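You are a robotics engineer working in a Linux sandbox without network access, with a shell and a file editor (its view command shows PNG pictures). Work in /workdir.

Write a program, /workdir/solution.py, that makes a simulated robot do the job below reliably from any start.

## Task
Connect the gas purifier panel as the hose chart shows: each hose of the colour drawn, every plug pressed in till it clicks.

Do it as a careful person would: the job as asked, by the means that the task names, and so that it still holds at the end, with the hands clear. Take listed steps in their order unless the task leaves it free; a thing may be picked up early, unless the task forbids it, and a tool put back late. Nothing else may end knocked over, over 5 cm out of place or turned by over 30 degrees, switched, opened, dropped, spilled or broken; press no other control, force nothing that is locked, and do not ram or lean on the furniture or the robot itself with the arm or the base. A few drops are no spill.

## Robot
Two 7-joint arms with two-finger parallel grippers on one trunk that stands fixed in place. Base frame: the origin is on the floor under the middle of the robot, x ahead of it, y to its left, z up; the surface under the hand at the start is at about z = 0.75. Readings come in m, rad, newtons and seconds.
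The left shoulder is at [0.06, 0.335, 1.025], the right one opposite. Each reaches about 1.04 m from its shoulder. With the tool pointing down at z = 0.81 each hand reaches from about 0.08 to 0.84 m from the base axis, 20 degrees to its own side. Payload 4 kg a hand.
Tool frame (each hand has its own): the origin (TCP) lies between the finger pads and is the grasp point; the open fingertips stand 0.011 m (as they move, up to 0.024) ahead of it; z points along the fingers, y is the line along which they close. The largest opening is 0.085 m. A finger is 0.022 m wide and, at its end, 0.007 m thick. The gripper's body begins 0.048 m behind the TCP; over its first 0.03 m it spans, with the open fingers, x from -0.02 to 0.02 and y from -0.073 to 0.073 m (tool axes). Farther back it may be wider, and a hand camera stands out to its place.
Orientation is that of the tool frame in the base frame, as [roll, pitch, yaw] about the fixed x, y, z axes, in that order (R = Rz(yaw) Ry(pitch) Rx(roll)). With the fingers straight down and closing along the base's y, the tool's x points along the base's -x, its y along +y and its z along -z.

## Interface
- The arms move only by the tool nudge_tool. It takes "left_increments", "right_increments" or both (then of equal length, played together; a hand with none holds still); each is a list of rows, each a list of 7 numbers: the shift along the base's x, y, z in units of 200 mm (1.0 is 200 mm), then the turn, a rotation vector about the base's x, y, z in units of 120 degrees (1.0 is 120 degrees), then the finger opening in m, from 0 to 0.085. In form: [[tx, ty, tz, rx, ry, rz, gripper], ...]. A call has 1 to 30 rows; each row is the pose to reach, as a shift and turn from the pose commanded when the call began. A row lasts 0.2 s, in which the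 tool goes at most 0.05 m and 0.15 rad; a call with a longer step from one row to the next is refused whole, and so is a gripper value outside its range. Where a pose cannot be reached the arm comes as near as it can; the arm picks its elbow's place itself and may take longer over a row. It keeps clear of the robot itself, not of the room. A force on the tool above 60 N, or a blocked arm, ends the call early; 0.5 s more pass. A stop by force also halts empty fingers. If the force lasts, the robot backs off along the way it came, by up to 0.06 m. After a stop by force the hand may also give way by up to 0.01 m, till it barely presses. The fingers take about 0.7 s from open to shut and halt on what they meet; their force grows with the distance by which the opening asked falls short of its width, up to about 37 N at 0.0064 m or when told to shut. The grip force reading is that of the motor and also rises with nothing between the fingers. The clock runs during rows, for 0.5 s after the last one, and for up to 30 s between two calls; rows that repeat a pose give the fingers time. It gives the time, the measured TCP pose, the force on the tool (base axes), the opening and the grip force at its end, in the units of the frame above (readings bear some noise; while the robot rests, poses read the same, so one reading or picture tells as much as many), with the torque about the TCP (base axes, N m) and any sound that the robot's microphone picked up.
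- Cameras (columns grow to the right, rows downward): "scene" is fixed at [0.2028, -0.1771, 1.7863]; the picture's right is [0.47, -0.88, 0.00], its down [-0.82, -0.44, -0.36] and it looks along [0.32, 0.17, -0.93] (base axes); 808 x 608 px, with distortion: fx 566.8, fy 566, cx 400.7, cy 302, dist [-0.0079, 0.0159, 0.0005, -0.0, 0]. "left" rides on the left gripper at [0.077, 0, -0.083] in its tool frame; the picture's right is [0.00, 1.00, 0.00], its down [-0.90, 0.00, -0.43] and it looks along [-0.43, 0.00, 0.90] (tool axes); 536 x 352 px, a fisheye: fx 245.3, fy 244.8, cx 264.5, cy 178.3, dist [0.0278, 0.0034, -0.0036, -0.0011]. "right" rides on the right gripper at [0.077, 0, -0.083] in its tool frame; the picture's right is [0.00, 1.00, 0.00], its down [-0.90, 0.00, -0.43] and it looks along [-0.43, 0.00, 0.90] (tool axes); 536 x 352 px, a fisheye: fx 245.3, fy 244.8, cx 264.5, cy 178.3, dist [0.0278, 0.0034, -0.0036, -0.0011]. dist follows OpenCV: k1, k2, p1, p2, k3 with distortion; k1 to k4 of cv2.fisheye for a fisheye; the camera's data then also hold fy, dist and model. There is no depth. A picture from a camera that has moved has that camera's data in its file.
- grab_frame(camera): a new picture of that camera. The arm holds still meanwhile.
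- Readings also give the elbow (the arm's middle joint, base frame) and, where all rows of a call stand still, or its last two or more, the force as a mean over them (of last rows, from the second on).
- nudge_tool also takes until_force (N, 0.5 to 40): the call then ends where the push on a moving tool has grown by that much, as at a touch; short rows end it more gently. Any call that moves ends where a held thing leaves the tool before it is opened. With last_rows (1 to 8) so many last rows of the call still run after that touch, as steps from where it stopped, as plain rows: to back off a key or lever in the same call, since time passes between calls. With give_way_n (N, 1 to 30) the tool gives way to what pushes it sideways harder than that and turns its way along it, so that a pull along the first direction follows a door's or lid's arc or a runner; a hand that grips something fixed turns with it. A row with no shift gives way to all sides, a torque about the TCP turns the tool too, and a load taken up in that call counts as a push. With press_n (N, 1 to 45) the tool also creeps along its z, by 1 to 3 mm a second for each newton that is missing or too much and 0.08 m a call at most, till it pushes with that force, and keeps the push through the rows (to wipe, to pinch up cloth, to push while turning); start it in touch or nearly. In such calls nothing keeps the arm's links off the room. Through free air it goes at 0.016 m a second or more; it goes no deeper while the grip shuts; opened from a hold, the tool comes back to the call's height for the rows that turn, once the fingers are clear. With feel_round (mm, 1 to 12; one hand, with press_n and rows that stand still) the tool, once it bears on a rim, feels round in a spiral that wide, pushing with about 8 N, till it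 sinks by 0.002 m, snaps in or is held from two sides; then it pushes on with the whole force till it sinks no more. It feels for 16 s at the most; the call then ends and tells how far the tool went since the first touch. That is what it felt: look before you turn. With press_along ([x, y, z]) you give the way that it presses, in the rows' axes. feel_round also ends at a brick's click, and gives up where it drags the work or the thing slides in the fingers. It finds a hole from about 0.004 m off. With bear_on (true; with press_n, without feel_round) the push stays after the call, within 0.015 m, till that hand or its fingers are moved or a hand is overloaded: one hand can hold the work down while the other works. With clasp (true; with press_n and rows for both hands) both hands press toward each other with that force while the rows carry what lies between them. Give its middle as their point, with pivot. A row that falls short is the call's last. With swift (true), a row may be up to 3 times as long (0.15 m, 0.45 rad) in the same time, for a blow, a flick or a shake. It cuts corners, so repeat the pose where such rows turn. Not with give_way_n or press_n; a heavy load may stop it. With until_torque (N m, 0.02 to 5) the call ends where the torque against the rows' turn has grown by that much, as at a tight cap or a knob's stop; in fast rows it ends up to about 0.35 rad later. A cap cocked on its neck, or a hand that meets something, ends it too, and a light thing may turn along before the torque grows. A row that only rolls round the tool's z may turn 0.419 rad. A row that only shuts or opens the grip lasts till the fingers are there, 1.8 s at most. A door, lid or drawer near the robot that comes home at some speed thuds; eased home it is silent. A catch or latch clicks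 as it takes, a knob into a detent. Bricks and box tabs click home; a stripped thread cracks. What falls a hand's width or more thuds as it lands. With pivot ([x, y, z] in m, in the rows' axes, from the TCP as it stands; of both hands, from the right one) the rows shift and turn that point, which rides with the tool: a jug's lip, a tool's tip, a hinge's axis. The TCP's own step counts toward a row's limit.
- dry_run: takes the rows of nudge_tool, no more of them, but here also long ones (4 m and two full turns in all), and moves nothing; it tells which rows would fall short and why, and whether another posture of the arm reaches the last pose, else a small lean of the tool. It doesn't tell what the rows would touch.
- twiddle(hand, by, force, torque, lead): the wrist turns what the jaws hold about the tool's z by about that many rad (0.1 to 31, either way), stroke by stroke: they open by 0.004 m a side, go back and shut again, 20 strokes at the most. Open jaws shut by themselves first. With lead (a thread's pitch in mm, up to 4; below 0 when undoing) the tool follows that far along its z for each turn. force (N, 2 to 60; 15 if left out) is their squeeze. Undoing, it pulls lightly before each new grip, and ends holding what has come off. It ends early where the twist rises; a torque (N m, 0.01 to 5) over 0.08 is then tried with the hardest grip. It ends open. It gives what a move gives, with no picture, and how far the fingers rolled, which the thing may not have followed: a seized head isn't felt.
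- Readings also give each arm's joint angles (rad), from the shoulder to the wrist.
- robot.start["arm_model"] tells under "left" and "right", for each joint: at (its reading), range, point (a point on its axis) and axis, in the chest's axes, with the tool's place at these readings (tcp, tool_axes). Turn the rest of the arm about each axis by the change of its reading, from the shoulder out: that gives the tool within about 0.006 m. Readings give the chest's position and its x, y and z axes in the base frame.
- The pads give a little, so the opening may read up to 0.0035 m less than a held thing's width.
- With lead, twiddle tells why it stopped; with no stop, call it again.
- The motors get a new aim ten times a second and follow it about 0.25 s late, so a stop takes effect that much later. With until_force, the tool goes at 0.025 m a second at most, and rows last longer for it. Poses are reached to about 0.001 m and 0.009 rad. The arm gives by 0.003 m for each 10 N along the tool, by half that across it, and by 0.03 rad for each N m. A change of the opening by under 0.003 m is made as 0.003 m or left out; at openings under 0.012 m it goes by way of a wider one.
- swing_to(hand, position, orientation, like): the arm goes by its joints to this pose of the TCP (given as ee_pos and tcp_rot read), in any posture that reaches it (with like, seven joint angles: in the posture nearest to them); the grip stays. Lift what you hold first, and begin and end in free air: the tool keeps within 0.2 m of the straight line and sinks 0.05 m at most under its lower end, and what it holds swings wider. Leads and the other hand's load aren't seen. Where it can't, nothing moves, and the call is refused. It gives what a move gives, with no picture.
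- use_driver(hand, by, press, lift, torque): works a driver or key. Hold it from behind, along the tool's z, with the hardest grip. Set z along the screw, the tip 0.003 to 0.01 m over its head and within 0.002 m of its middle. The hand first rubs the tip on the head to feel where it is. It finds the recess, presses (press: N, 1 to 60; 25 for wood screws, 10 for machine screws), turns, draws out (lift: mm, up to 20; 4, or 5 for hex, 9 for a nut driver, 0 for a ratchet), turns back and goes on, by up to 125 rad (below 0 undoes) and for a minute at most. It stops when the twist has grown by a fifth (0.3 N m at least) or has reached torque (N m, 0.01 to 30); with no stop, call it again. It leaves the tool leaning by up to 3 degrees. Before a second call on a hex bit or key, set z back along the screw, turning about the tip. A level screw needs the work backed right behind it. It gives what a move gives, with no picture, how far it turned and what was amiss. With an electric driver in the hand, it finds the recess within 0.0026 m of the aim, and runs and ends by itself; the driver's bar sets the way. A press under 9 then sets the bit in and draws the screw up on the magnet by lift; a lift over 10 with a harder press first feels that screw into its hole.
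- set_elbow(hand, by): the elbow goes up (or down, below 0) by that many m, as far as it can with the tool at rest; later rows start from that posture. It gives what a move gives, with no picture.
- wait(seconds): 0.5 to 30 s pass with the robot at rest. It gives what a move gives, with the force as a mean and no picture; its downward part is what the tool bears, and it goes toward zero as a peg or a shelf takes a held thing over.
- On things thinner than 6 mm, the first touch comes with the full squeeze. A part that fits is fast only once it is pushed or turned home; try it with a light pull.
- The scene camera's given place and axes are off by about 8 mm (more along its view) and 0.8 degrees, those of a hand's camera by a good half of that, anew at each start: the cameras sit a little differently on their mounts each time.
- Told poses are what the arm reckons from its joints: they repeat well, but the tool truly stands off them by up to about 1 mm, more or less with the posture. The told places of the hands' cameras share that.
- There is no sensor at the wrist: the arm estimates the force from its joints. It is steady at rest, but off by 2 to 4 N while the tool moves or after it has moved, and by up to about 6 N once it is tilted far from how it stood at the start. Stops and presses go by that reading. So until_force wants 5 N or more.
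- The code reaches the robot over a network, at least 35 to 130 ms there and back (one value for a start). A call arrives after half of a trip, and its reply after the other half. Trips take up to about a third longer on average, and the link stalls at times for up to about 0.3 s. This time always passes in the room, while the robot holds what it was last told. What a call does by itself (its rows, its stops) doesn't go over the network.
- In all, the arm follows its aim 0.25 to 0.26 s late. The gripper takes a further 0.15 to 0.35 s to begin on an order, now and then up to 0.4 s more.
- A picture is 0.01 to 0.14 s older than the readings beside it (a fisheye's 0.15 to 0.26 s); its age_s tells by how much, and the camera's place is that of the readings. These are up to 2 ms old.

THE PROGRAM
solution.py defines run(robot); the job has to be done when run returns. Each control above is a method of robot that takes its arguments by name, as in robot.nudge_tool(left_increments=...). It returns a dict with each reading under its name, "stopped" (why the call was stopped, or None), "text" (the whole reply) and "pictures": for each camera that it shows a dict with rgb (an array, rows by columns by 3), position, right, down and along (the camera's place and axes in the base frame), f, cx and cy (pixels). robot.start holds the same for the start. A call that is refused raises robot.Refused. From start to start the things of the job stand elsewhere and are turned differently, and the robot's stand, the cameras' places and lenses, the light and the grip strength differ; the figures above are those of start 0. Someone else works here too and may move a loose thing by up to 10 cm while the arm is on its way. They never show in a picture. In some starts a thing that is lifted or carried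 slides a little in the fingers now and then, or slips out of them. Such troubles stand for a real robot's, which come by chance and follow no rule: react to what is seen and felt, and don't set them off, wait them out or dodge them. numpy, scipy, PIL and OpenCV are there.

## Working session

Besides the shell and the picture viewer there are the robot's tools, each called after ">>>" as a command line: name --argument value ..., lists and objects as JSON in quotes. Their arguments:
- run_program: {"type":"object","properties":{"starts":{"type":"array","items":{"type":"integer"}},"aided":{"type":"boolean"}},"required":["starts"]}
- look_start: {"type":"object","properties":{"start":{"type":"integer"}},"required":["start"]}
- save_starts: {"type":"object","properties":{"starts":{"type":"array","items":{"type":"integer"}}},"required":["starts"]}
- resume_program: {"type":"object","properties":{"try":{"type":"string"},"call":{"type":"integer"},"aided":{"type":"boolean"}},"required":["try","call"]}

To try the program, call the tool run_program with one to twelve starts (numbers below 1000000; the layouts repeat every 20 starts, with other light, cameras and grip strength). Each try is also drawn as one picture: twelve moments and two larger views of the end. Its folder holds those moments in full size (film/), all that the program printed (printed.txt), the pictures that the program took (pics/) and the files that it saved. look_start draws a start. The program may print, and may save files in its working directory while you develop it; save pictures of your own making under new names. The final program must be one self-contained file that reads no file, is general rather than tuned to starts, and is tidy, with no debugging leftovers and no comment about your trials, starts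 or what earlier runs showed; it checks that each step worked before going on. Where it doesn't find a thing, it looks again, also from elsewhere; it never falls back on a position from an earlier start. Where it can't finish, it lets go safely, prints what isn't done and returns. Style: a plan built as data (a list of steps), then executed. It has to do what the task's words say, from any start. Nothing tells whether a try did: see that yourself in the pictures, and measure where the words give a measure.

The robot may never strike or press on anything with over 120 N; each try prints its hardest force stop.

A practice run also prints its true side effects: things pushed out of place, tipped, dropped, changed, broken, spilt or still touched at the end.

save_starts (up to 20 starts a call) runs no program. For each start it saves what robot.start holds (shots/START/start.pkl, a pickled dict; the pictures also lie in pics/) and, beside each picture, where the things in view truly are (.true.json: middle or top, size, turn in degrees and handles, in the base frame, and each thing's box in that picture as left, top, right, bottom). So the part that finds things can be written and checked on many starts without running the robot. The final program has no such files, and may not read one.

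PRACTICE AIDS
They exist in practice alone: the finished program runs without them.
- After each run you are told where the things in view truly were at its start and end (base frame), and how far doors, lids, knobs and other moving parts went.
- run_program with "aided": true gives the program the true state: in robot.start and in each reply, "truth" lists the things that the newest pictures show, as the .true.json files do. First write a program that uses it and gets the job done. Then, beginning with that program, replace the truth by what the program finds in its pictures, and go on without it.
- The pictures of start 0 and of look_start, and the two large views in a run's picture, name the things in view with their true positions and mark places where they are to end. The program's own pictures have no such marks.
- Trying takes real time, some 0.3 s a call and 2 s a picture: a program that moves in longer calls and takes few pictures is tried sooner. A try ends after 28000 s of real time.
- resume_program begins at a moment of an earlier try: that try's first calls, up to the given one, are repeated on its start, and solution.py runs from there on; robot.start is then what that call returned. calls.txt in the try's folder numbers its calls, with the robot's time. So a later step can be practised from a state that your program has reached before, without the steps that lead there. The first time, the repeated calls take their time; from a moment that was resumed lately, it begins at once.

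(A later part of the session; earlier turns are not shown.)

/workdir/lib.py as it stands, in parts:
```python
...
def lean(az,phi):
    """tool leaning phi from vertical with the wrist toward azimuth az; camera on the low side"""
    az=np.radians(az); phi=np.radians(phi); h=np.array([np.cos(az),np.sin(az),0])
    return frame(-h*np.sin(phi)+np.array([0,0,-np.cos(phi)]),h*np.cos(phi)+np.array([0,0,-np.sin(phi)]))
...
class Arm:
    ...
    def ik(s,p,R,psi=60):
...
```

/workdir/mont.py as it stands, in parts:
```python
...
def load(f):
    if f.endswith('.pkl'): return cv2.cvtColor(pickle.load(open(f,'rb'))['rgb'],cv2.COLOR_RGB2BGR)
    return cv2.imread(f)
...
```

View /workdir/v/m.png

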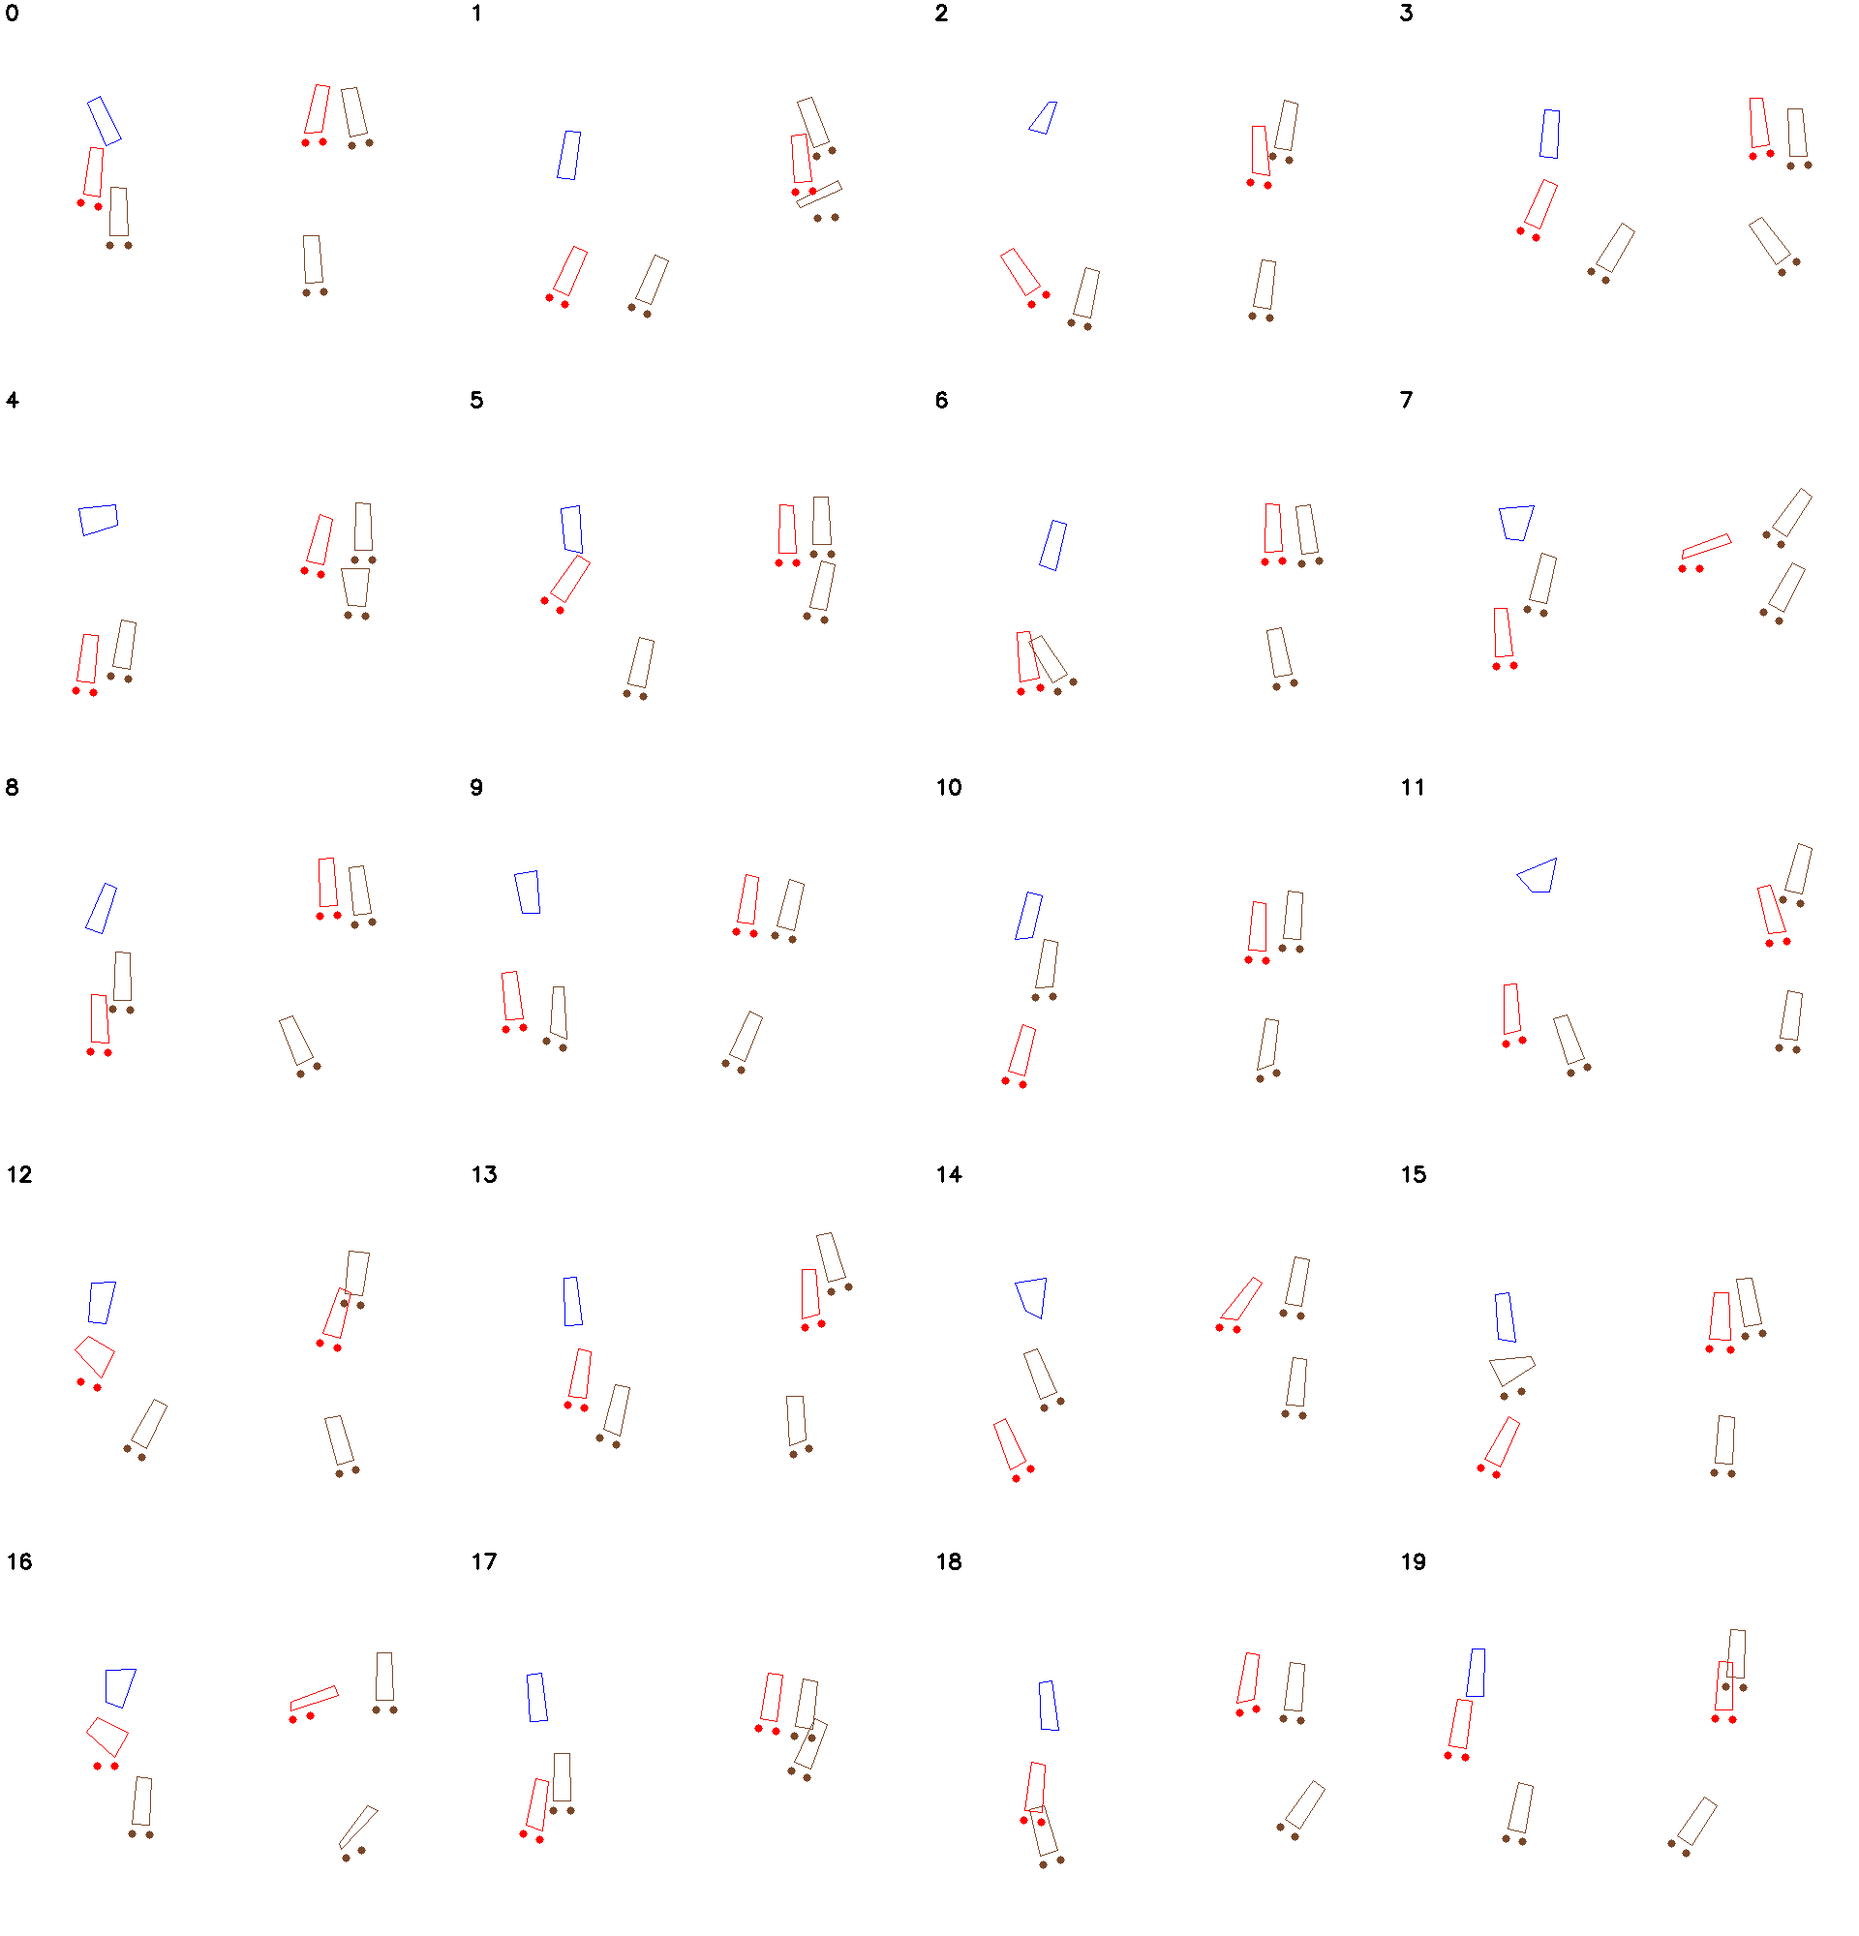

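```bash
cd /workdir; cat lib.py > /tmp/t.py; cat >> /tmp/t.py <<'E'
st=pickle.load(open('shots/0/start.pkl','rb'))
np.set_printoptions(precision=2,suppress=True,linewidth=200)
for h,sg in (('left',1),('right',-1)):
    a=Arm(h,st); print(a.rng.T); print(a.pt)
    for p in ((0.36,0.1),(0.36,0.35),(0.55,0.3),(0.55,0.45),(0.74,0.15),(0.74,0.42)):
        for psi in (30,60):
            print(p,psi,[a.ik(np.array([p[0],p[1]*sg,0.7755]),lean(sg*az,0),psi)[[5,6]] for az in (140,180,220)], a.ik(np.array([p[0],p[1]*sg,0.7755]),lean(180,0),psi))
for s in range(20):
    st=pickle.load(open(f'shots/{s}/start.pkl','rb')); print(s,st['left_ee_pos'],st['right_ee_pos'],st['left_joint angles'],st['right_joint angles'],st['chest position'])
E
python3 /tmp/t.py
```

```text
[[-3.05 -2.2  -3.05  0.03 -3.05 -2.04 -3.05]
 [ 3.05  2.2   3.05  2.53  3.05  2.04  3.05]]
[[0.06 0.33 0.9 ]
 [0.06 0.34 1.02]
 [0.13 0.35 1.22]
 [0.2  0.35 1.42]
 [0.36 0.21 1.39]
 [0.44 0.15 1.38]
 [0.44 0.14 1.21]]
(0.36, 0.1) 30 [array([-0.67, -0.8 ]), array([-0.67, -1.5 ]), array([-0.67, -2.2 ])] [ 0.13  0.78 -0.76  2.06 -2.25 -0.67 -1.5 ]
(0.36, 0.1) 60 [array([-1.11, -1.11]), array([-1.11, -1.81]), array([-1.11, -2.51])] [-0.1   1.1  -1.27  2.05 -1.88 -1.11 -1.81]
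(0.36, 0.35) 30 [array([-0.58, -0.33]), array([-0.58, -1.02]), array([-0.58, -1.72])] [-0.66  0.72 -0.82  2.31 -2.07 -0.58 -1.02]
(0.36, 0.35) 60 [array([-1.06, -0.6 ]), array([-1.06, -1.3 ]), array([-1.06, -1.99])] [-0.88  1.07 -1.31  2.3  -1.81 -1.06 -1.3 ]
(0.55, 0.3) 30 [array([-0.84,  0.05]), array([-0.84, -0.64]), array([-0.84, -1.34])] [-0.34  0.89 -0.67  1.67 -2.43 -0.84 -0.64]
(0.55, 0.3) 60 [array([-1.19, -0.25]), array([-1.19, -0.95]), array([-1.19, -1.65])] [-0.56  1.17 -1.2   1.66 -1.97 -1.19 -0.95]
(0.55, 0.45) 30 [array([-0.86,  0.38]), array([-0.86, -0.31]), array([-0.86, -1.01])] [-0.63  0.91 -0.66  1.62 -2.45 -0.86 -0.31]
(0.55, 0.45) 60 [array([-1.21,  0.08]), array([-1.21, -0.62]), array([-1.21, -1.32])] [-0.84  1.18 -1.19  1.61 -1.98 -1.21 -0.62]
(0.74, 0.15) 30 [array([-1.37,  0.29]), array([-1.37, -0.41]), array([-1.37, -1.11])] [ 0.14  1.29 -0.51  0.56 -2.64 -1.37 -0.41]
(0.74, 0.15) 60 [array([-1.48,  0.16]), array([-1.48, -0.53]), array([-1.48, -1.23])] [ 0.06  1.38 -1.05  0.55 -2.12 -1.48 -0.53]
(0.74, 0.42) 30 [array([-1.29,  0.63]), array([-1.29, -0.07]), array([-1.29, -0.76])] [-0.28  1.23 -0.53  0.71 -2.62 -1.29 -0.07]
(0.74, 0.42) 60 [array([-1.43,  0.48]), array([-1.43, -0.22]), array([-1.43, -0.92])] [-0.38  1.35 -1.07  0.7  -2.1  -1.43 -0.22]
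[[-3.05 -2.2  -3.05  0.03 -3.05 -2.04 -3.05]
 [ 3.05  2.2   3.05  2.53  3.05  2.04  3.05]]
[[ 0.06 -0.33  0.9 ]
 [ 0.06 -0.33  1.02]
 [ 0.16 -0.41  1.19]
 [ 0.27 -0.48  1.36]
 [ 0.41 -0.33  1.33]
 [ 0.48 -0.25  1.32]
 [ 0.48 -0.25  1.15]]
(0.36, 0.1) 30 [array([-0.67, -0.8 ]), array([-0.67, -1.5 ]), array([-0.67, -2.19])] [ 0.13  0.77 -0.76  2.06 -2.25 -0.67 -1.5 ]
(0.36, 0.1) 60 [array([-1.11, -1.11]), array([-1.11, -1.81]), array([-1.11, -2.51])] [-0.1   1.1  -1.27  2.05 -1.88 -1.11 -1.81]
(0.36, 0.35) 30 [array([-0.58, -0.32]), array([-0.58, -1.02]), array([-0.58, -1.72])] [-0.66  0.72 -0.82  2.31 -2.07 -0.58 -1.02]
(0.36, 0.35) 60 [array([-1.06, -0.6 ]), array([-1.06, -1.29]), array([-1.06, -1.99])] [-0.88  1.07 -1.31  2.3  -1.81 -1.06 -1.29]
(0.55, 0.3) 30 [array([-0.84,  0.06]), array([-0.84, -0.64]), array([-0.84, -1.34])] [-0.34  0.89 -0.67  1.67 -2.43 -0.84 -0.64]
(0.55, 0.3) 60 [array([-1.19, -0.25]), array([-1.19, -0.95]), array([-1.19, -1.65])] [-0.56  1.17 -1.2   1.66 -1.97 -1.19 -0.95]
(0.55, 0.45) 30 [array([-0.86,  0.38]), array([-0.86, -0.31]), array([-0.86, -1.01])] [-0.63  0.91 -0.66  1.62 -2.45 -0.86 -0.31]
(0.55, 0.45) 60 [array([-1.2 ,  0.08]), array([-1.2 , -0.62]), array([-1.2 , -1.32])] [-0.84  1.18 -1.19  1.61 -1.98 -1.2  -0.62]
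(0.74, 0.15) 30 [array([-1.36,  0.29]), array([-1.36, -0.41]), array([-1.36, -1.11])] [ 0.14  1.28 -0.5   0.56 -2.65 -1.36 -0.41]
(0.74, 0.15) 60 [array([-1.47,  0.17]), array([-1.48, -0.53]), array([-1.47, -1.23])] [ 0.06  1.38 -1.04  0.55 -2.12 -1.48 -0.53]
(0.74, 0.42) 30 [array([-1.29,  0.63]), array([-1.29, -0.07]), array([-1.29, -0.76])] [-0.28  1.23 -0.53  0.71 -2.63 -1.29 -0.07]
(0.74, 0.42) 60 [array([-1.43,  0.48]), array([-1.43, -0.22]), array([-1.43, -0.92])] [-0.38  1.35 -1.06  0.7  -2.1  -1.43 -0.22]
0 [0.4363, 0.1446, 1.0692] [0.4825, -0.2504, 1.0068] [-0.072, 0.349, -0.752, 1.457, 0.237, 1.428, 2.457] [-0.578, 0.674, -1.335, 1.567, 0.661, 1.428, 2.335] [-0.0001, 0.0001, 1.0247]
1 [0.4462, 0.1119, 1.0792] [0.4816, -0.252, 1.0482] [0.223, 0.351, -0.428, 1.356, 0.143, 1.466, 2.499] [-0.569, 0.585, -1.279, 1.477, 0.559, 1.489, 2.436] [0.0, 0.0001, 1.0249]
2 [0.4484, 0.0997, 1.1118] [0.4592, -0.291, 1.0629] [0.279, 0.361, -0.393, 1.23, 0.134, 1.576, 2.494] [-0.756, 0.597, -1.457, 1.522, 0.593, 1.546, 2.447] [-0.0001, -0.0, 1.0247]
3 [0.5419, 0.038, 1.0786] [0.5311, -0.333, 1.0119] [0.415, 0.658, -0.314, 0.845, 0.192, 1.66, 2.494] [-0.695, 0.878, -1.515, 1.415, 0.878, 1.627, 2.423] [0.0, -0.0001, 1.0249]
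4 [0.4425, 0.1245, 1.0411] [0.463, -0.285, 1.0765] [0.023, 0.391, -0.689, 1.482, 0.251, 1.358, 2.416] [-0.717, 0.557, -1.398, 1.473, 0.55, 1.562, 2.487] [0.0002, -0.0, 1.0247]
5 [0.4417, 0.1276, 1.05] [0.4802, -0.2547, 1.0094] [0.145, 0.342, -0.482, 1.471, 0.161, 1.367, 2.505] [-0.565, 0.595, -1.22, 1.573, 0.567, 1.374, 2.428] [0.0001, -0.0001, 1.0247]
6 [0.4355, 0.1476, 1.0482] [0.4776, -0.2583, 1.0707] [0.145, 0.298, -0.414, 1.525, 0.122, 1.342, 2.571] [-0.606, 0.609, -1.386, 1.431, 0.597, 1.581, 2.409] [0.0001, -0.0001, 1.0249]
7 [0.4393, 0.1364, 1.0895] [0.4762, -0.2626, 1.0772] [0.11, 0.314, -0.511, 1.384, 0.154, 1.482, 2.527] [-0.621, 0.602, -1.396, 1.421, 0.593, 1.595, 2.421] [-0.0001, 0.0001, 1.0247]
8 [0.4236, 0.1794, 1.0774] [0.2959, -0.5865, 1.0674] [-0.311, 0.33, -0.97, 1.51, 0.274, 1.443, 2.473] [-0.874, 0.099, -0.047, 1.686, 0.005, 1.356, -2.316] [-0.0001, -0.0001, 1.0249]
9 [0.4896, 0.2363, 1.0558] [0.5072, -0.1958, 1.0222] [-0.332, 0.433, -0.838, 1.424, 0.319, 1.424, 2.634] [-0.243, 0.541, -0.885, 1.414, 0.417, 1.382, 2.491] [0.0, 0.0, 1.0249]
10 [0.4479, 0.107, 1.0711] [0.4597, -0.2901, 1.0231] [0.25, 0.36, -0.401, 1.367, 0.14, 1.443, 2.494] [-0.754, 0.684, -1.499, 1.62, 0.686, 1.487, 2.349] [0.0002, -0.0001, 1.0249]
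11 [0.5261, 0.136, 1.0212] [0.4501, -0.305, 1.0397] [0.038, 0.565, -0.628, 1.276, 0.325, 1.401, 2.496] [-0.822, 0.639, -1.513, 1.613, 0.639, 1.503, 2.412] [-0.0, -0.0, 1.0248]
12 [0.4489, 0.101, 1.0923] [0.4949, -0.2252, 1.0652] [0.251, 0.367, -0.426, 1.292, 0.148, 1.513, 2.48] [-0.415, 0.545, -1.121, 1.37, 0.487, 1.52, 2.475] [0.0001, 0.0, 1.0248]
13 [0.4442, 0.1185, 1.0365] [0.398, -0.2315, 1.0981] [0.075, 0.393, -0.627, 1.48, 0.232, 1.346, 2.424] [-0.749, 0.38, -1.45, 1.566, 0.379, 1.531, 2.433] [-0.0001, -0.0001, 1.0248]
14 [0.4455, 0.1129, 1.0817] [0.4179, -0.1919, 1.1054] [0.222, 0.347, -0.424, 1.353, 0.141, 1.471, 2.503] [-0.265, 0.251, -0.827, 1.463, 0.185, 1.508, 2.585] [-0.0, -0.0001, 1.0248]
15 [0.4485, 0.1004, 1.0439] [0.4148, -0.1975, 1.0919] [0.239, 0.386, -0.433, 1.422, 0.161, 1.368, 2.463] [-0.517, 0.38, -1.251, 1.51, 0.361, 1.511, 2.409] [-0.0001, 0.0, 1.0248]
16 [0.4552, 0.0667, 1.0823] [0.4342, -0.3275, 1.0761] [0.375, 0.417, -0.344, 1.237, 0.138, 1.508, 2.442] [2.136, -0.686, 1.37, 1.621, 0.674, 1.658, 2.388] [-0.0001, -0.0001, 1.0247]
17 [0.5112, 0.1844, 1.0106] [0.5095, -0.1898, 1.039] [-0.201, 0.564, -0.866, 1.41, 0.429, 1.363, 2.468] [-0.148, 0.496, -0.738, 1.361, 0.33, 1.408, 2.56] [0.0, -0.0001, 1.0247]
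18 [0.5042, 0.204, 1.016] [0.4789, -0.2574, 1.0253] [-0.143, 0.468, -0.649, 1.45, 0.283, 1.316, 2.62] [-0.574, 0.574, -1.229, 1.541, 0.546, 1.412, 2.45] [0.0002, -0.0, 1.0248]
19 [0.4098, 0.2089, 1.0813] [0.4977, -0.2178, 1.0464] [-0.288, 0.213, -0.771, 1.569, 0.152, 1.422, 2.648] [-0.394, 0.567, -1.108, 1.403, 0.504, 1.475, 2.447] [-0.0001, 0.0002, 1.0249]
```

```bash
cd /workdir; mkdir -p src; cat > src/a_base.py <<'E'
"""Connect the gas purifier panel as its hose chart shows.

The plugs lie flat but have to go in upright. So one hand lifts a hose by one plug, the other hand catches the
hanging plug from above, and the first hand lets go and catches its own plug the same way. Then both hands carry
the hose to the panel and press one plug after the other in till it clicks. All is measured with the hand cameras.
"""
import copy

import cv2
import numpy as np
from scipy.optimize import least_squares
from scipy.spatial.transform import Rotation

HANDS = ("left", "right")
SIDE = {"left": 1, "right": -1}
OTHER = {"left": "right", "right": "left"}
UP = np.array([0.0, 0.0, 1.0])

# The panel: its sockets as (forward, left) from its middle, in m.
TABLE_Z = 0.75
PANEL_HEIGHT = 0.04
PANEL_HALF = np.array([0.109, 0.178])
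SOCKETS = {
    "HELIUM": (0.066, 0.150), "HYDROGEN": (0.0, 0.150), "AIR": (-0.066, 0.150),
    "OXYGEN IN": (0.078, 0.078), "MOISTURE IN": (0.026, 0.078),
    "DUST IN": (-0.026, 0.078), "CARBON IN": (-0.078, 0.078),
    "OXYGEN OUT": (0.078, -0.078), "MOISTURE OUT": (0.026, -0.078),
    "DUST OUT": (-0.026, -0.078), "CARBON OUT": (-0.078, -0.078),
    "CARRIER": (0.066, -0.150), "FUEL": (0.0, -0.150), "FLAME": (-0.066, -0.150),
}
LAYOUT = np.array(list(SOCKETS.values()))

# A plug: a coloured cylinder with a metal pin in front and the hose behind. Its place is that cylinder's middle.
PLUG_RADIUS = 0.0075
PLUG_HALF = 0.013
PLUG_TIP = 0.026
HOSE_LENGTH = 0.26


class Trouble(Exception):
    """A step did not work."""


# ---------------------------------------------------------------- geometry

def unit(v):
    v = np.asarray(v, float)
    return v / np.linalg.norm(v)


def turn(vector):
    return cv2.Rodrigues(np.asarray(vector, float))[0]


def turn_between(start, end):
    return Rotation.from_matrix(end @ start.T).as_rotvec()


def wrap(angle):
    return (angle + np.pi) % (2 * np.pi) - np.pi


def heading(degrees):
    return np.array([np.cos(np.radians(degrees)), np.sin(np.radians(degrees)), 0.0])


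def lean(azimuth, tilt, axis=-UP):
    """Tool axes with the fingers `tilt` degrees off `axis`, the wrist and the camera toward `azimuth`."""
    out = heading(azimuth)
    out = unit(out - axis * (out @ axis))
    sin, cos = np.sin(np.radians(tilt)), np.cos(np.radians(tilt))
    x, z = out * cos + axis * sin, axis * cos - out * sin
    return np.column_stack([x, np.cross(z, x), z])


def on_panel(panel, places):
    """Base coordinates of places on the top of a panel given as (x, y, z, yaw)."""
    places = np.asarray(places, float)
    flat = np.concatenate([places, np.zeros(places.shape[:-1] + (1,))], -1)
    return flat @ turn(UP * panel[3]).T + panel[:3]


def panel_place(panel, points):
    return ((np.asarray(points) - panel[:3]) @ turn(UP * panel[3]))[..., :2]


# ---------------------------------------------------------------- the robot

class Arm:
    """One arm's kinematics, used to choose postures that keep its joints off their limits."""

    def __init__(self, hand, start):
        model, chest = start["arm_model"][hand], np.array(start["chest position"])
        self.side = SIDE[hand]
        self.at, self.range = np.array(model["at"]), np.array(model["range"])
        self.points = np.array(model["point"]) + chest
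        self.axes = np.array([unit(axis) for axis in model["axis"]])
        self.tcp, self.tool = np.array(model["tcp"]) + chest, np.array(model["tool_axes"]).T
        self.shoulder, elbow, wrist = self.points[[1, 3, 5]]
        self.upper, self.fore = np.linalg.norm(elbow - self.shoulder), np.linalg.norm(wrist - elbow)
        self.hand = np.linalg.norm(self.tcp - wrist)

    def forward(self, joints):
        rot, shift, points, axes = np.eye(3), np.zeros(3), [], []
        for point, axis, angle in zip(self.points, self.axes, joints - self.at):
            points.append(rot @ point + shift)
            axes.append(rot @ axis)
            step = turn(axes[-1] * angle)
            rot, shift = step @ rot, step @ (shift - points[-1]) + points[-1]
        return rot @ self.tcp + shift, rot @ self.tool, np.array(points), np.array(axes)

    def reaches(self, position, rot):
        return np.linalg.norm(position - self.hand * rot[:, 2] - self.shoulder) < self.upper + self.fore - 0.02

    def solve(self, position, rot, swivel):
        """Joint angles with the elbow `swivel` degrees outward and the wrist bent backward."""
        line = position - self.hand * rot[:, 2] - self.shoulder
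        length, line = np.linalg.norm(line), unit(line)
        along = (self.upper ** 2 - self.fore ** 2 + length ** 2) / (2 * length)
        bend = turn(-line * self.side * np.radians(swivel)) @ unit(UP - line * line[2])
        elbow = self.shoulder + line * along + bend * np.sqrt(max(self.upper ** 2 - along ** 2, 0))
        round_line = np.cross(line, bend)
        joints = np.array([0, 1.1, -1.2, 1.6, 1.4, 0.9, 2.0])
        for _ in range(100):
            at, tool, points, axes = self.forward(joints)
            error = np.r_[position - at, 0.3 * turn_between(tool, rot), round_line @ (elbow - points[3])]
            if np.linalg.norm(error) < 3e-4:
                if wrap(joints[5]) > 0:
                    joints[4:] = joints[4] + np.pi, -joints[5], joints[6] + np.pi
                return wrap(joints)
            swing = np.r_[np.cross(axes[:3], points[3] - points[:3]) @ round_line, np.zeros(4)]
            jacobian = np.vstack([np.cross(axes, at - points).T, 0.3 * axes.T, swing])
            change = jacobian.T @ np.linalg.solve(jacobian @ jacobian.T + 1e-5 * np.eye(7), error)
            joints += change * min(1, 0.4 / np.abs(change).max())
        return None

    def posture(self, position, rot):
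        for swivel in (60, 45, 75, 30):
            joints = self.solve(position, rot, swivel)
            if joints is not None and np.all((joints > self.range[:, 0] + 0.1) & (joints < self.range[:, 1] - 0.1)):
                return joints
        return None


class Rig:
    """Moves the hands to poses given in the base frame, and takes their pictures."""

    ROW_TURN = 0.14
    MOST_ROWS = 30

    def __init__(self, robot):
        self.robot, self.reading = robot, robot.start
        self.arms = {hand: Arm(hand, robot.start) for hand in HANDS}
        self.aim = {hand: self.pose(hand) for hand in HANDS}
        self.opening = {hand: min(self.width(hand), 0.085) for hand in HANDS}
        self.mount = {hand: np.zeros(6) for hand in HANDS}

    def pose(self, hand):
        rot = Rotation.from_euler("xyz", self.reading[hand + "_tcp_rot"]).as_matrix()
        return np.array(self.reading[hand + "_ee_pos"], float), rot

    def width(self, hand):
        return self.reading[hand + "_width"]

    def heard(self, sound):
        return sound in str(self.reading.get("heard"))

    def rows(self, hand, poses):
        position, rot = self.aim[hand]
        return [[*((p - position) / 0.2), *(turn_between(rot, r) / np.radians(120)), opening]
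                for p, r, opening in poses]

    def move(self, *legs, step=0.04, rest=0, **options):
        """Go through legs, each {hand: (position, rot, opening)} with None for what stays. True if all was reached."""
        now = {hand: (*self.aim[hand], self.opening[hand]) for leg in legs for hand in leg}
        path = []
        for leg in legs:
            goal = {hand: tuple(old if new is None else new for old, new in zip(now[hand], leg.get(hand, [None] * 3)))
                    for hand in now}
            shift = {hand: goal[hand][0] - now[hand][0] for hand in now}
            spin = {hand: turn_between(now[hand][1], goal[hand][1]) for hand in now}
            count = 1 + int(max(max(np.linalg.norm(shift[hand]) / step, np.linalg.norm(spin[hand]) / self.ROW_TURN)
                                for hand in now))
            path += [{hand: (now[hand][0] + shift[hand] * k / count, turn(spin[hand] * k / count) @ now[hand][1],
                             goal[hand][2]) for hand in now} for k in range(1, count + 1)]
            now = goal
        path += [path[-1]] * rest
        for first in range(0, len(path), self.MOST_ROWS):
            if not self.play(path[first:first + self.MOST_ROWS], **options):
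                return False
        return True

    def play(self, path, **options):
        rows = {hand + "_increments": self.rows(hand, [row[hand] for row in path]) for hand in path[0]}
        self.reading = self.robot.nudge_tool(**rows, **options)
        reached = not self.reading["stopped"]
        for hand, (position, rot, opening) in path[-1].items():
            self.opening[hand] = opening
            at, tool = self.pose(hand)
            off = np.linalg.norm(at - position) > 0.006 or np.linalg.norm(turn_between(tool, rot)) > 0.05
            self.aim[hand] = (at, tool) if off or self.reading["stopped"] else (position, rot)
            reached = reached and not off
        return reached

    def grip(self, hand, opening):
        self.move({hand: (None, None, opening)})

    def swing(self, hand, position, rot):
        """Go to a pose by the joints, into a posture that leaves room to work. True if it was reached."""
        joints = self.arms[hand].posture(position, rot)
        if joints is None:
            return False
        try:
            self.reading = self.robot.swing_to(hand=hand, position=list(position), like=list(joints),
                                               orientation=list(Rotation.from_matrix(rot).as_euler("xyz")))
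        except self.robot.Refused:
            return False
        there = np.linalg.norm(self.pose(hand)[0] - position) < 0.006
        self.aim[hand] = (position, rot) if there else self.pose(hand)
        return there

    def wait(self, seconds):
        self.reading = self.robot.wait(seconds=seconds)

    def look(self, hand):
        return View(self.robot.grab_frame(camera=hand)["pictures"][hand], hand).mounted(self.mount[hand])

E
cat > src/b_view.py <<'E'

# ---------------------------------------------------------------- pictures

class View:
    """A picture of a hand's fisheye camera, with that camera's place."""

    def __init__(self, picture, hand):
        self.hand = hand
        self.rgb = np.asarray(picture["rgb"], np.float32)
        self.grey = self.rgb.mean(2)
        self.position = np.array(picture["position"], float)
        left, _, right = np.linalg.svd(np.column_stack([picture["right"], picture["down"], picture["along"]]))
        self.axes = left @ right
        self.focal = np.array([picture["f"], picture.get("fy", picture["f"])])
        self.centre = np.array([picture["cx"], picture["cy"]])
        self.lens = np.r_[np.array(picture["dist"], float)[3::-1], 1]

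    def mounted(self, error):
        """The same view with the camera shifted and turned by the error of its mount."""
        view = copy.copy(self)
        view.position = self.position + self.axes @ error[:3]
        view.axes = self.axes @ turn(error[3:])
        return view

    def project(self, points):
        local = (np.asarray(points, float) - self.position) @ self.axes
        radius = np.hypot(local[..., 0], local[..., 1]) + 1e-12
        angle = np.minimum(np.arctan2(radius, local[..., 2]), 1.45)
        scale = angle * np.polyval(self.lens, angle * angle) / radius
        return local[..., :2] * scale[..., None] * self.focal + self.centre

    def sample(self, image, points):
        return sample(image, self.project(points))


def sample(image, pixels):
    flat = np.asarray(pixels, np.float32).reshape(-1, 2)
    width = min(len(flat), 4096)
    padded = np.pad(flat, ((0, -len(flat) % width), (0, 0))).reshape(-1, width, 2)
    values = cv2.remap(image, padded, None, cv2.INTER_LINEAR)
    return values.reshape((-1,) + image.shape[2:])[:len(flat)].reshape(np.shape(pixels)[:-1] + image.shape[2:])


def level_grid(x_range, y_range, z, step):
    x, y = np.meshgrid(np.arange(*x_range, step), np.arange(*y_range, step), indexing="ij")
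    return np.stack([x, y, np.full_like(x, z)], -1)


def socket_pattern(step):
    """A socket from above: a dark hole within a dark ring."""
    half = int(0.012 / step)
    radius = np.hypot(*np.mgrid[-half:half + 1, -half:half + 1]) * step
    hole = np.clip((0.0035 - radius) / step + 0.5, 0, 1)
    ring = np.clip((0.0013 - abs(radius - 0.009)) / step + 0.5, 0, 1)
    return cv2.GaussianBlur((1 - hole - 0.75 * ring).astype(np.float32), (0, 0), 0.0006 / step)


def find_panel(views):
    """The panel's rough pose, from where the layout of its sockets fits best, and how well it fits (0 to 1)."""
    step, z = 0.001, TABLE_Z + PANEL_HEIGHT
    grid, pattern = level_grid((0.25, 0.95), (-0.45, 0.5), z, step), socket_pattern(step)
    noise = np.random.default_rng(0).normal(size=grid.shape[:2]).astype(np.float32)
    score = np.max([cv2.matchTemplate(view.sample(view.grey, grid) + noise, pattern, cv2.TM_CCOEFF_NORMED)
                    for view in views], 0)
    score = cv2.dilate(np.pad(np.clip(score, 0, 1) ** 2, len(pattern) // 2), np.ones((9, 9)))
    score = cv2.GaussianBlur(score, (0, 0), 2)[::2, ::2]
    best = (0, None)
    for yaw in np.radians(np.arange(-30, 31, 1.0)):
        offsets = np.round(on_panel([0, 0, 0, yaw], LAYOUT)[:, :2] / (2 * step)).astype(int)
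        total = sum(np.roll(score, -offset, (0, 1)) for offset in offsets) / len(offsets)
        i, j = np.unravel_index(total.argmax(), total.shape)
        if total[i, j] > best[0]:
            best = (total[i, j], np.r_[grid[2 * i, 2 * j], yaw])
    return best[1], best[0]


def find_socket(view, place, within):
    """The free socket that the view shows near a place, as a point at that height, or None."""
    step = 0.0004
    pattern = socket_pattern(step)
    reach = int(within / step)
    half = (reach + len(pattern) // 2) * step
    patch = view.sample(view.grey, place + level_grid((-half, half + step / 2), (-half, half + step / 2), 0, step))
    score = cv2.matchTemplate(patch, pattern, cv2.TM_CCOEFF_NORMED)
    i, j = np.unravel_index(score.argmax(), score.shape)
    if score[i, j] < 0.72 or min(i, j) == 0 or max(i, j) == 2 * reach:
        return None
    fine = [0.5 * (a - c) / (a - 2 * b + c) for a, b, c in (score[i - 1:i + 2, j], score[i, j - 1:j + 2])]
    return place + step * np.array([i - reach + fine[0], j - reach + fine[1], 0])


def calibrate(views, panel):
    """Fit the panel's pose and both cameras' mount errors to the sockets seen. Also gives how many agree per hand."""
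    def mounted(values):
        return [view.mounted(values[4:10] if view.hand == "left" else values[10:]) for view in views]

    def misfit(values):
        sockets = on_panel(values[:4], LAYOUT)
        pixels = np.array([view.project(sockets) for view in mounted(values)])
        return np.r_[(pixels[which, socket] - found).ravel() / 0.3, values[4:] / np.tile([0.004] * 3 + [0.008] * 3, 2)]

    values = np.r_[panel, np.zeros(12)]
    for within in (0.015, 0.006):
        seen = [(i, k, view.project(point)) for i, view in enumerate(mounted(values))
                for k, place in enumerate(on_panel(values[:4], LAYOUT))
                for point in [find_socket(view, place, within)] if point is not None]
        if len(seen) < 12:
            raise Trouble("the panel's sockets are not to be seen")
        which, socket, found = (np.array(column) for column in zip(*seen))
        fit = least_squares(misfit, values, loss="soft_l1", x_scale=0.001)
        values = fit.x
    good = np.linalg.norm(fit.fun[:2 * len(seen)].reshape(-1, 2), axis=1) < 4
    agree = {hand: sum(views[i].hand == hand for i in which[good]) for hand in HANDS}
    return values[:4], {"left": values[4:10], "right": values[10:]}, agree

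E
cat > src/rec.py <<'E'

# ================= development harness (not part of the final program)
import pickle, time, os, traceback
class Recorder:
    def __init__(s,robot):
        s._r=robot; s.Refused=robot.Refused; s.start=robot.start; s.n=0; s.truth=robot.start.get('truth'); s.t0=time.time(); s.last=robot.start
        s.f=open('log.pkl','wb'); pickle.dump(('start',{},robot.start),s.f)
    def __getattr__(s,name):
        def call(**kw):
            t=time.time()
            try: r=getattr(s._r,name)(**kw)
            except s.Refused as e:
                print(f'      [refused {name}: {e}]'); raise
            s.n+=1; pickle.dump((name,kw,r),s.f); s.f.flush()
            if r.get('truth'): s.truth=r['truth']
            if 't' in r: s.last=r
            extra=[l for l in r['text'].split('\n') if not l.startswith(('t:','left_','right_','chest'))] if name!='grab_frame' else kw['camera']
            hs=[h for h in ('left','right') if h+'_increments' in kw or kw.get('hand')==h]
            print(f"      [{s.n} {name} t={r.get('t','')} real={time.time()-s.t0:.0f}(+{time.time()-t:.1f})",*[f"{h[0]}:{np.round(r[h+'_ee_pos'],3).tolist()} w={r[h+'_width']} F={r[h+'_contact_force']}" for h in hs],extra or '',']',flush=True)
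            return r
        return call
E
cat > exp.py <<'E'
def run(robot):
    robot=Recorder(robot); rig=Rig(robot)
    views=[View(robot.start['pictures'][h],h) for h in HANDS]
    t=time.time(); panel,sc=find_panel(views); print(panel,sc,time.time()-t)
    for h in HANDS:
        print(h,rig.swing(h,np.array([0.44,SIDE[h]*0.27,1.03]),lean(180,0)),rig.reading[h+'_joint angles'])
    def both(fn):
        ok=rig.move({h:(*fn(SIDE[h]),0.085) for h in HANDS},rest=2); print(ok,[rig.reading[h+'_joint angles'] for h in HANDS]); views.extend(rig.look(h) for h in HANDS)
    x,y=panel[:2]
    both(lambda s:(np.array([0.45,y+s*0.22,0.99]),lean(180,0)))
    both(lambda s:(np.array([0.68,y+s*0.24,0.96]),lean(180,0)))
    both(lambda s:(np.array([x,y+s*0.12,0.93]),lean(s*105,30)))
    both(lambda s:(np.array([x+0.01,y+s*0.12,0.90]),lean(s*175,28)))
    t=time.time(); print(calibrate(views[2:],panel),time.time()-t)
E
cat src/a_base.py src/b_view.py src/rec.py exp.py > solution.py; python3 - <<'E'
import pickle,time,sys
sys.path.insert(0,'/workdir')
from solution import *
np.set_printoptions(precision=3,suppress=True,linewidth=200)
for s in range(20):
    st=pickle.load(open(f'shots/{s}/start.pkl','rb')); t=time.time()
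    print(s,find_panel([View(st['pictures'][h],h) for h in HANDS]),round(time.time()-t,2))
for h in HANDS: print(Arm(h,st).posture(np.array([0.55,0.3*SIDE[h],0.7755]),lean(180,0)))
E
```

```text
0 (array([ 0.588,  0.03 ,  0.79 , -0.052]), np.float32(0.6539966)) 0.23
1 (array([ 0.584,  0.038,  0.79 , -0.017]), np.float32(0.6116848)) 0.16
2 (array([0.504, 0.02 , 0.79 , 0.017]), np.float32(0.72359324)) 0.14
3 (array([ 0.62 , -0.068,  0.79 , -0.017]), np.float32(0.65474117)) 0.15
4 (array([0.516, 0.01 , 0.79 , 0.   ]), np.float32(0.62893045)) 0.16
5 (array([ 0.57 ,  0.024,  0.79 , -0.087]), np.float32(0.6636249)) 0.15
6 (array([ 0.554, -0.022,  0.79 , -0.035]), np.float32(0.65676826)) 0.15
7 (array([ 0.508, -0.024,  0.79 ,  0.017]), np.float32(0.656416)) 0.15
8 (array([0.606, 0.03 , 0.79 , 0.   ]), np.float32(0.6415721)) 0.15
9 (array([ 0.614,  0.122,  0.79 , -0.017]), np.float32(0.54404837)) 0.15
10 (array([0.536, 0.018, 0.79 , 0.087]), np.float32(0.6936261)) 0.15
11 (array([ 0.602, -0.084,  0.79 , -0.052]), np.float32(0.64195234)) 0.15
12 (array([ 0.562,  0.018,  0.79 , -0.017]), np.float32(0.7031016)) 0.16
13 (array([ 0.608, -0.018,  0.79 , -0.07 ]), np.float32(0.56948817)) 0.17
14 (array([ 0.552,  0.008,  0.79 , -0.017]), np.float32(0.576289)) 0.15
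15 (array([0.524, 0.02 , 0.79 , 0.017]), np.float32(0.6999489)) 0.15
16 (array([ 0.502, -0.024,  0.79 ,  0.07 ]), np.float32(0.71793985)) 0.15
17 (array([ 0.546,  0.074,  0.79 , -0.087]), np.float32(0.7595247)) 0.15
18 (array([0.56 , 0.024, 0.79 , 0.   ]), np.float32(0.57936776)) 0.15
19 (array([0.58 , 0.068, 0.79 , 0.   ]), np.float32(0.6664243)) 0.15
[-0.557  1.168 -1.199  1.663 -1.968 -1.193 -0.952]
[-0.557  1.168 -1.199  1.663 -1.969 -1.193 -0.951]
```

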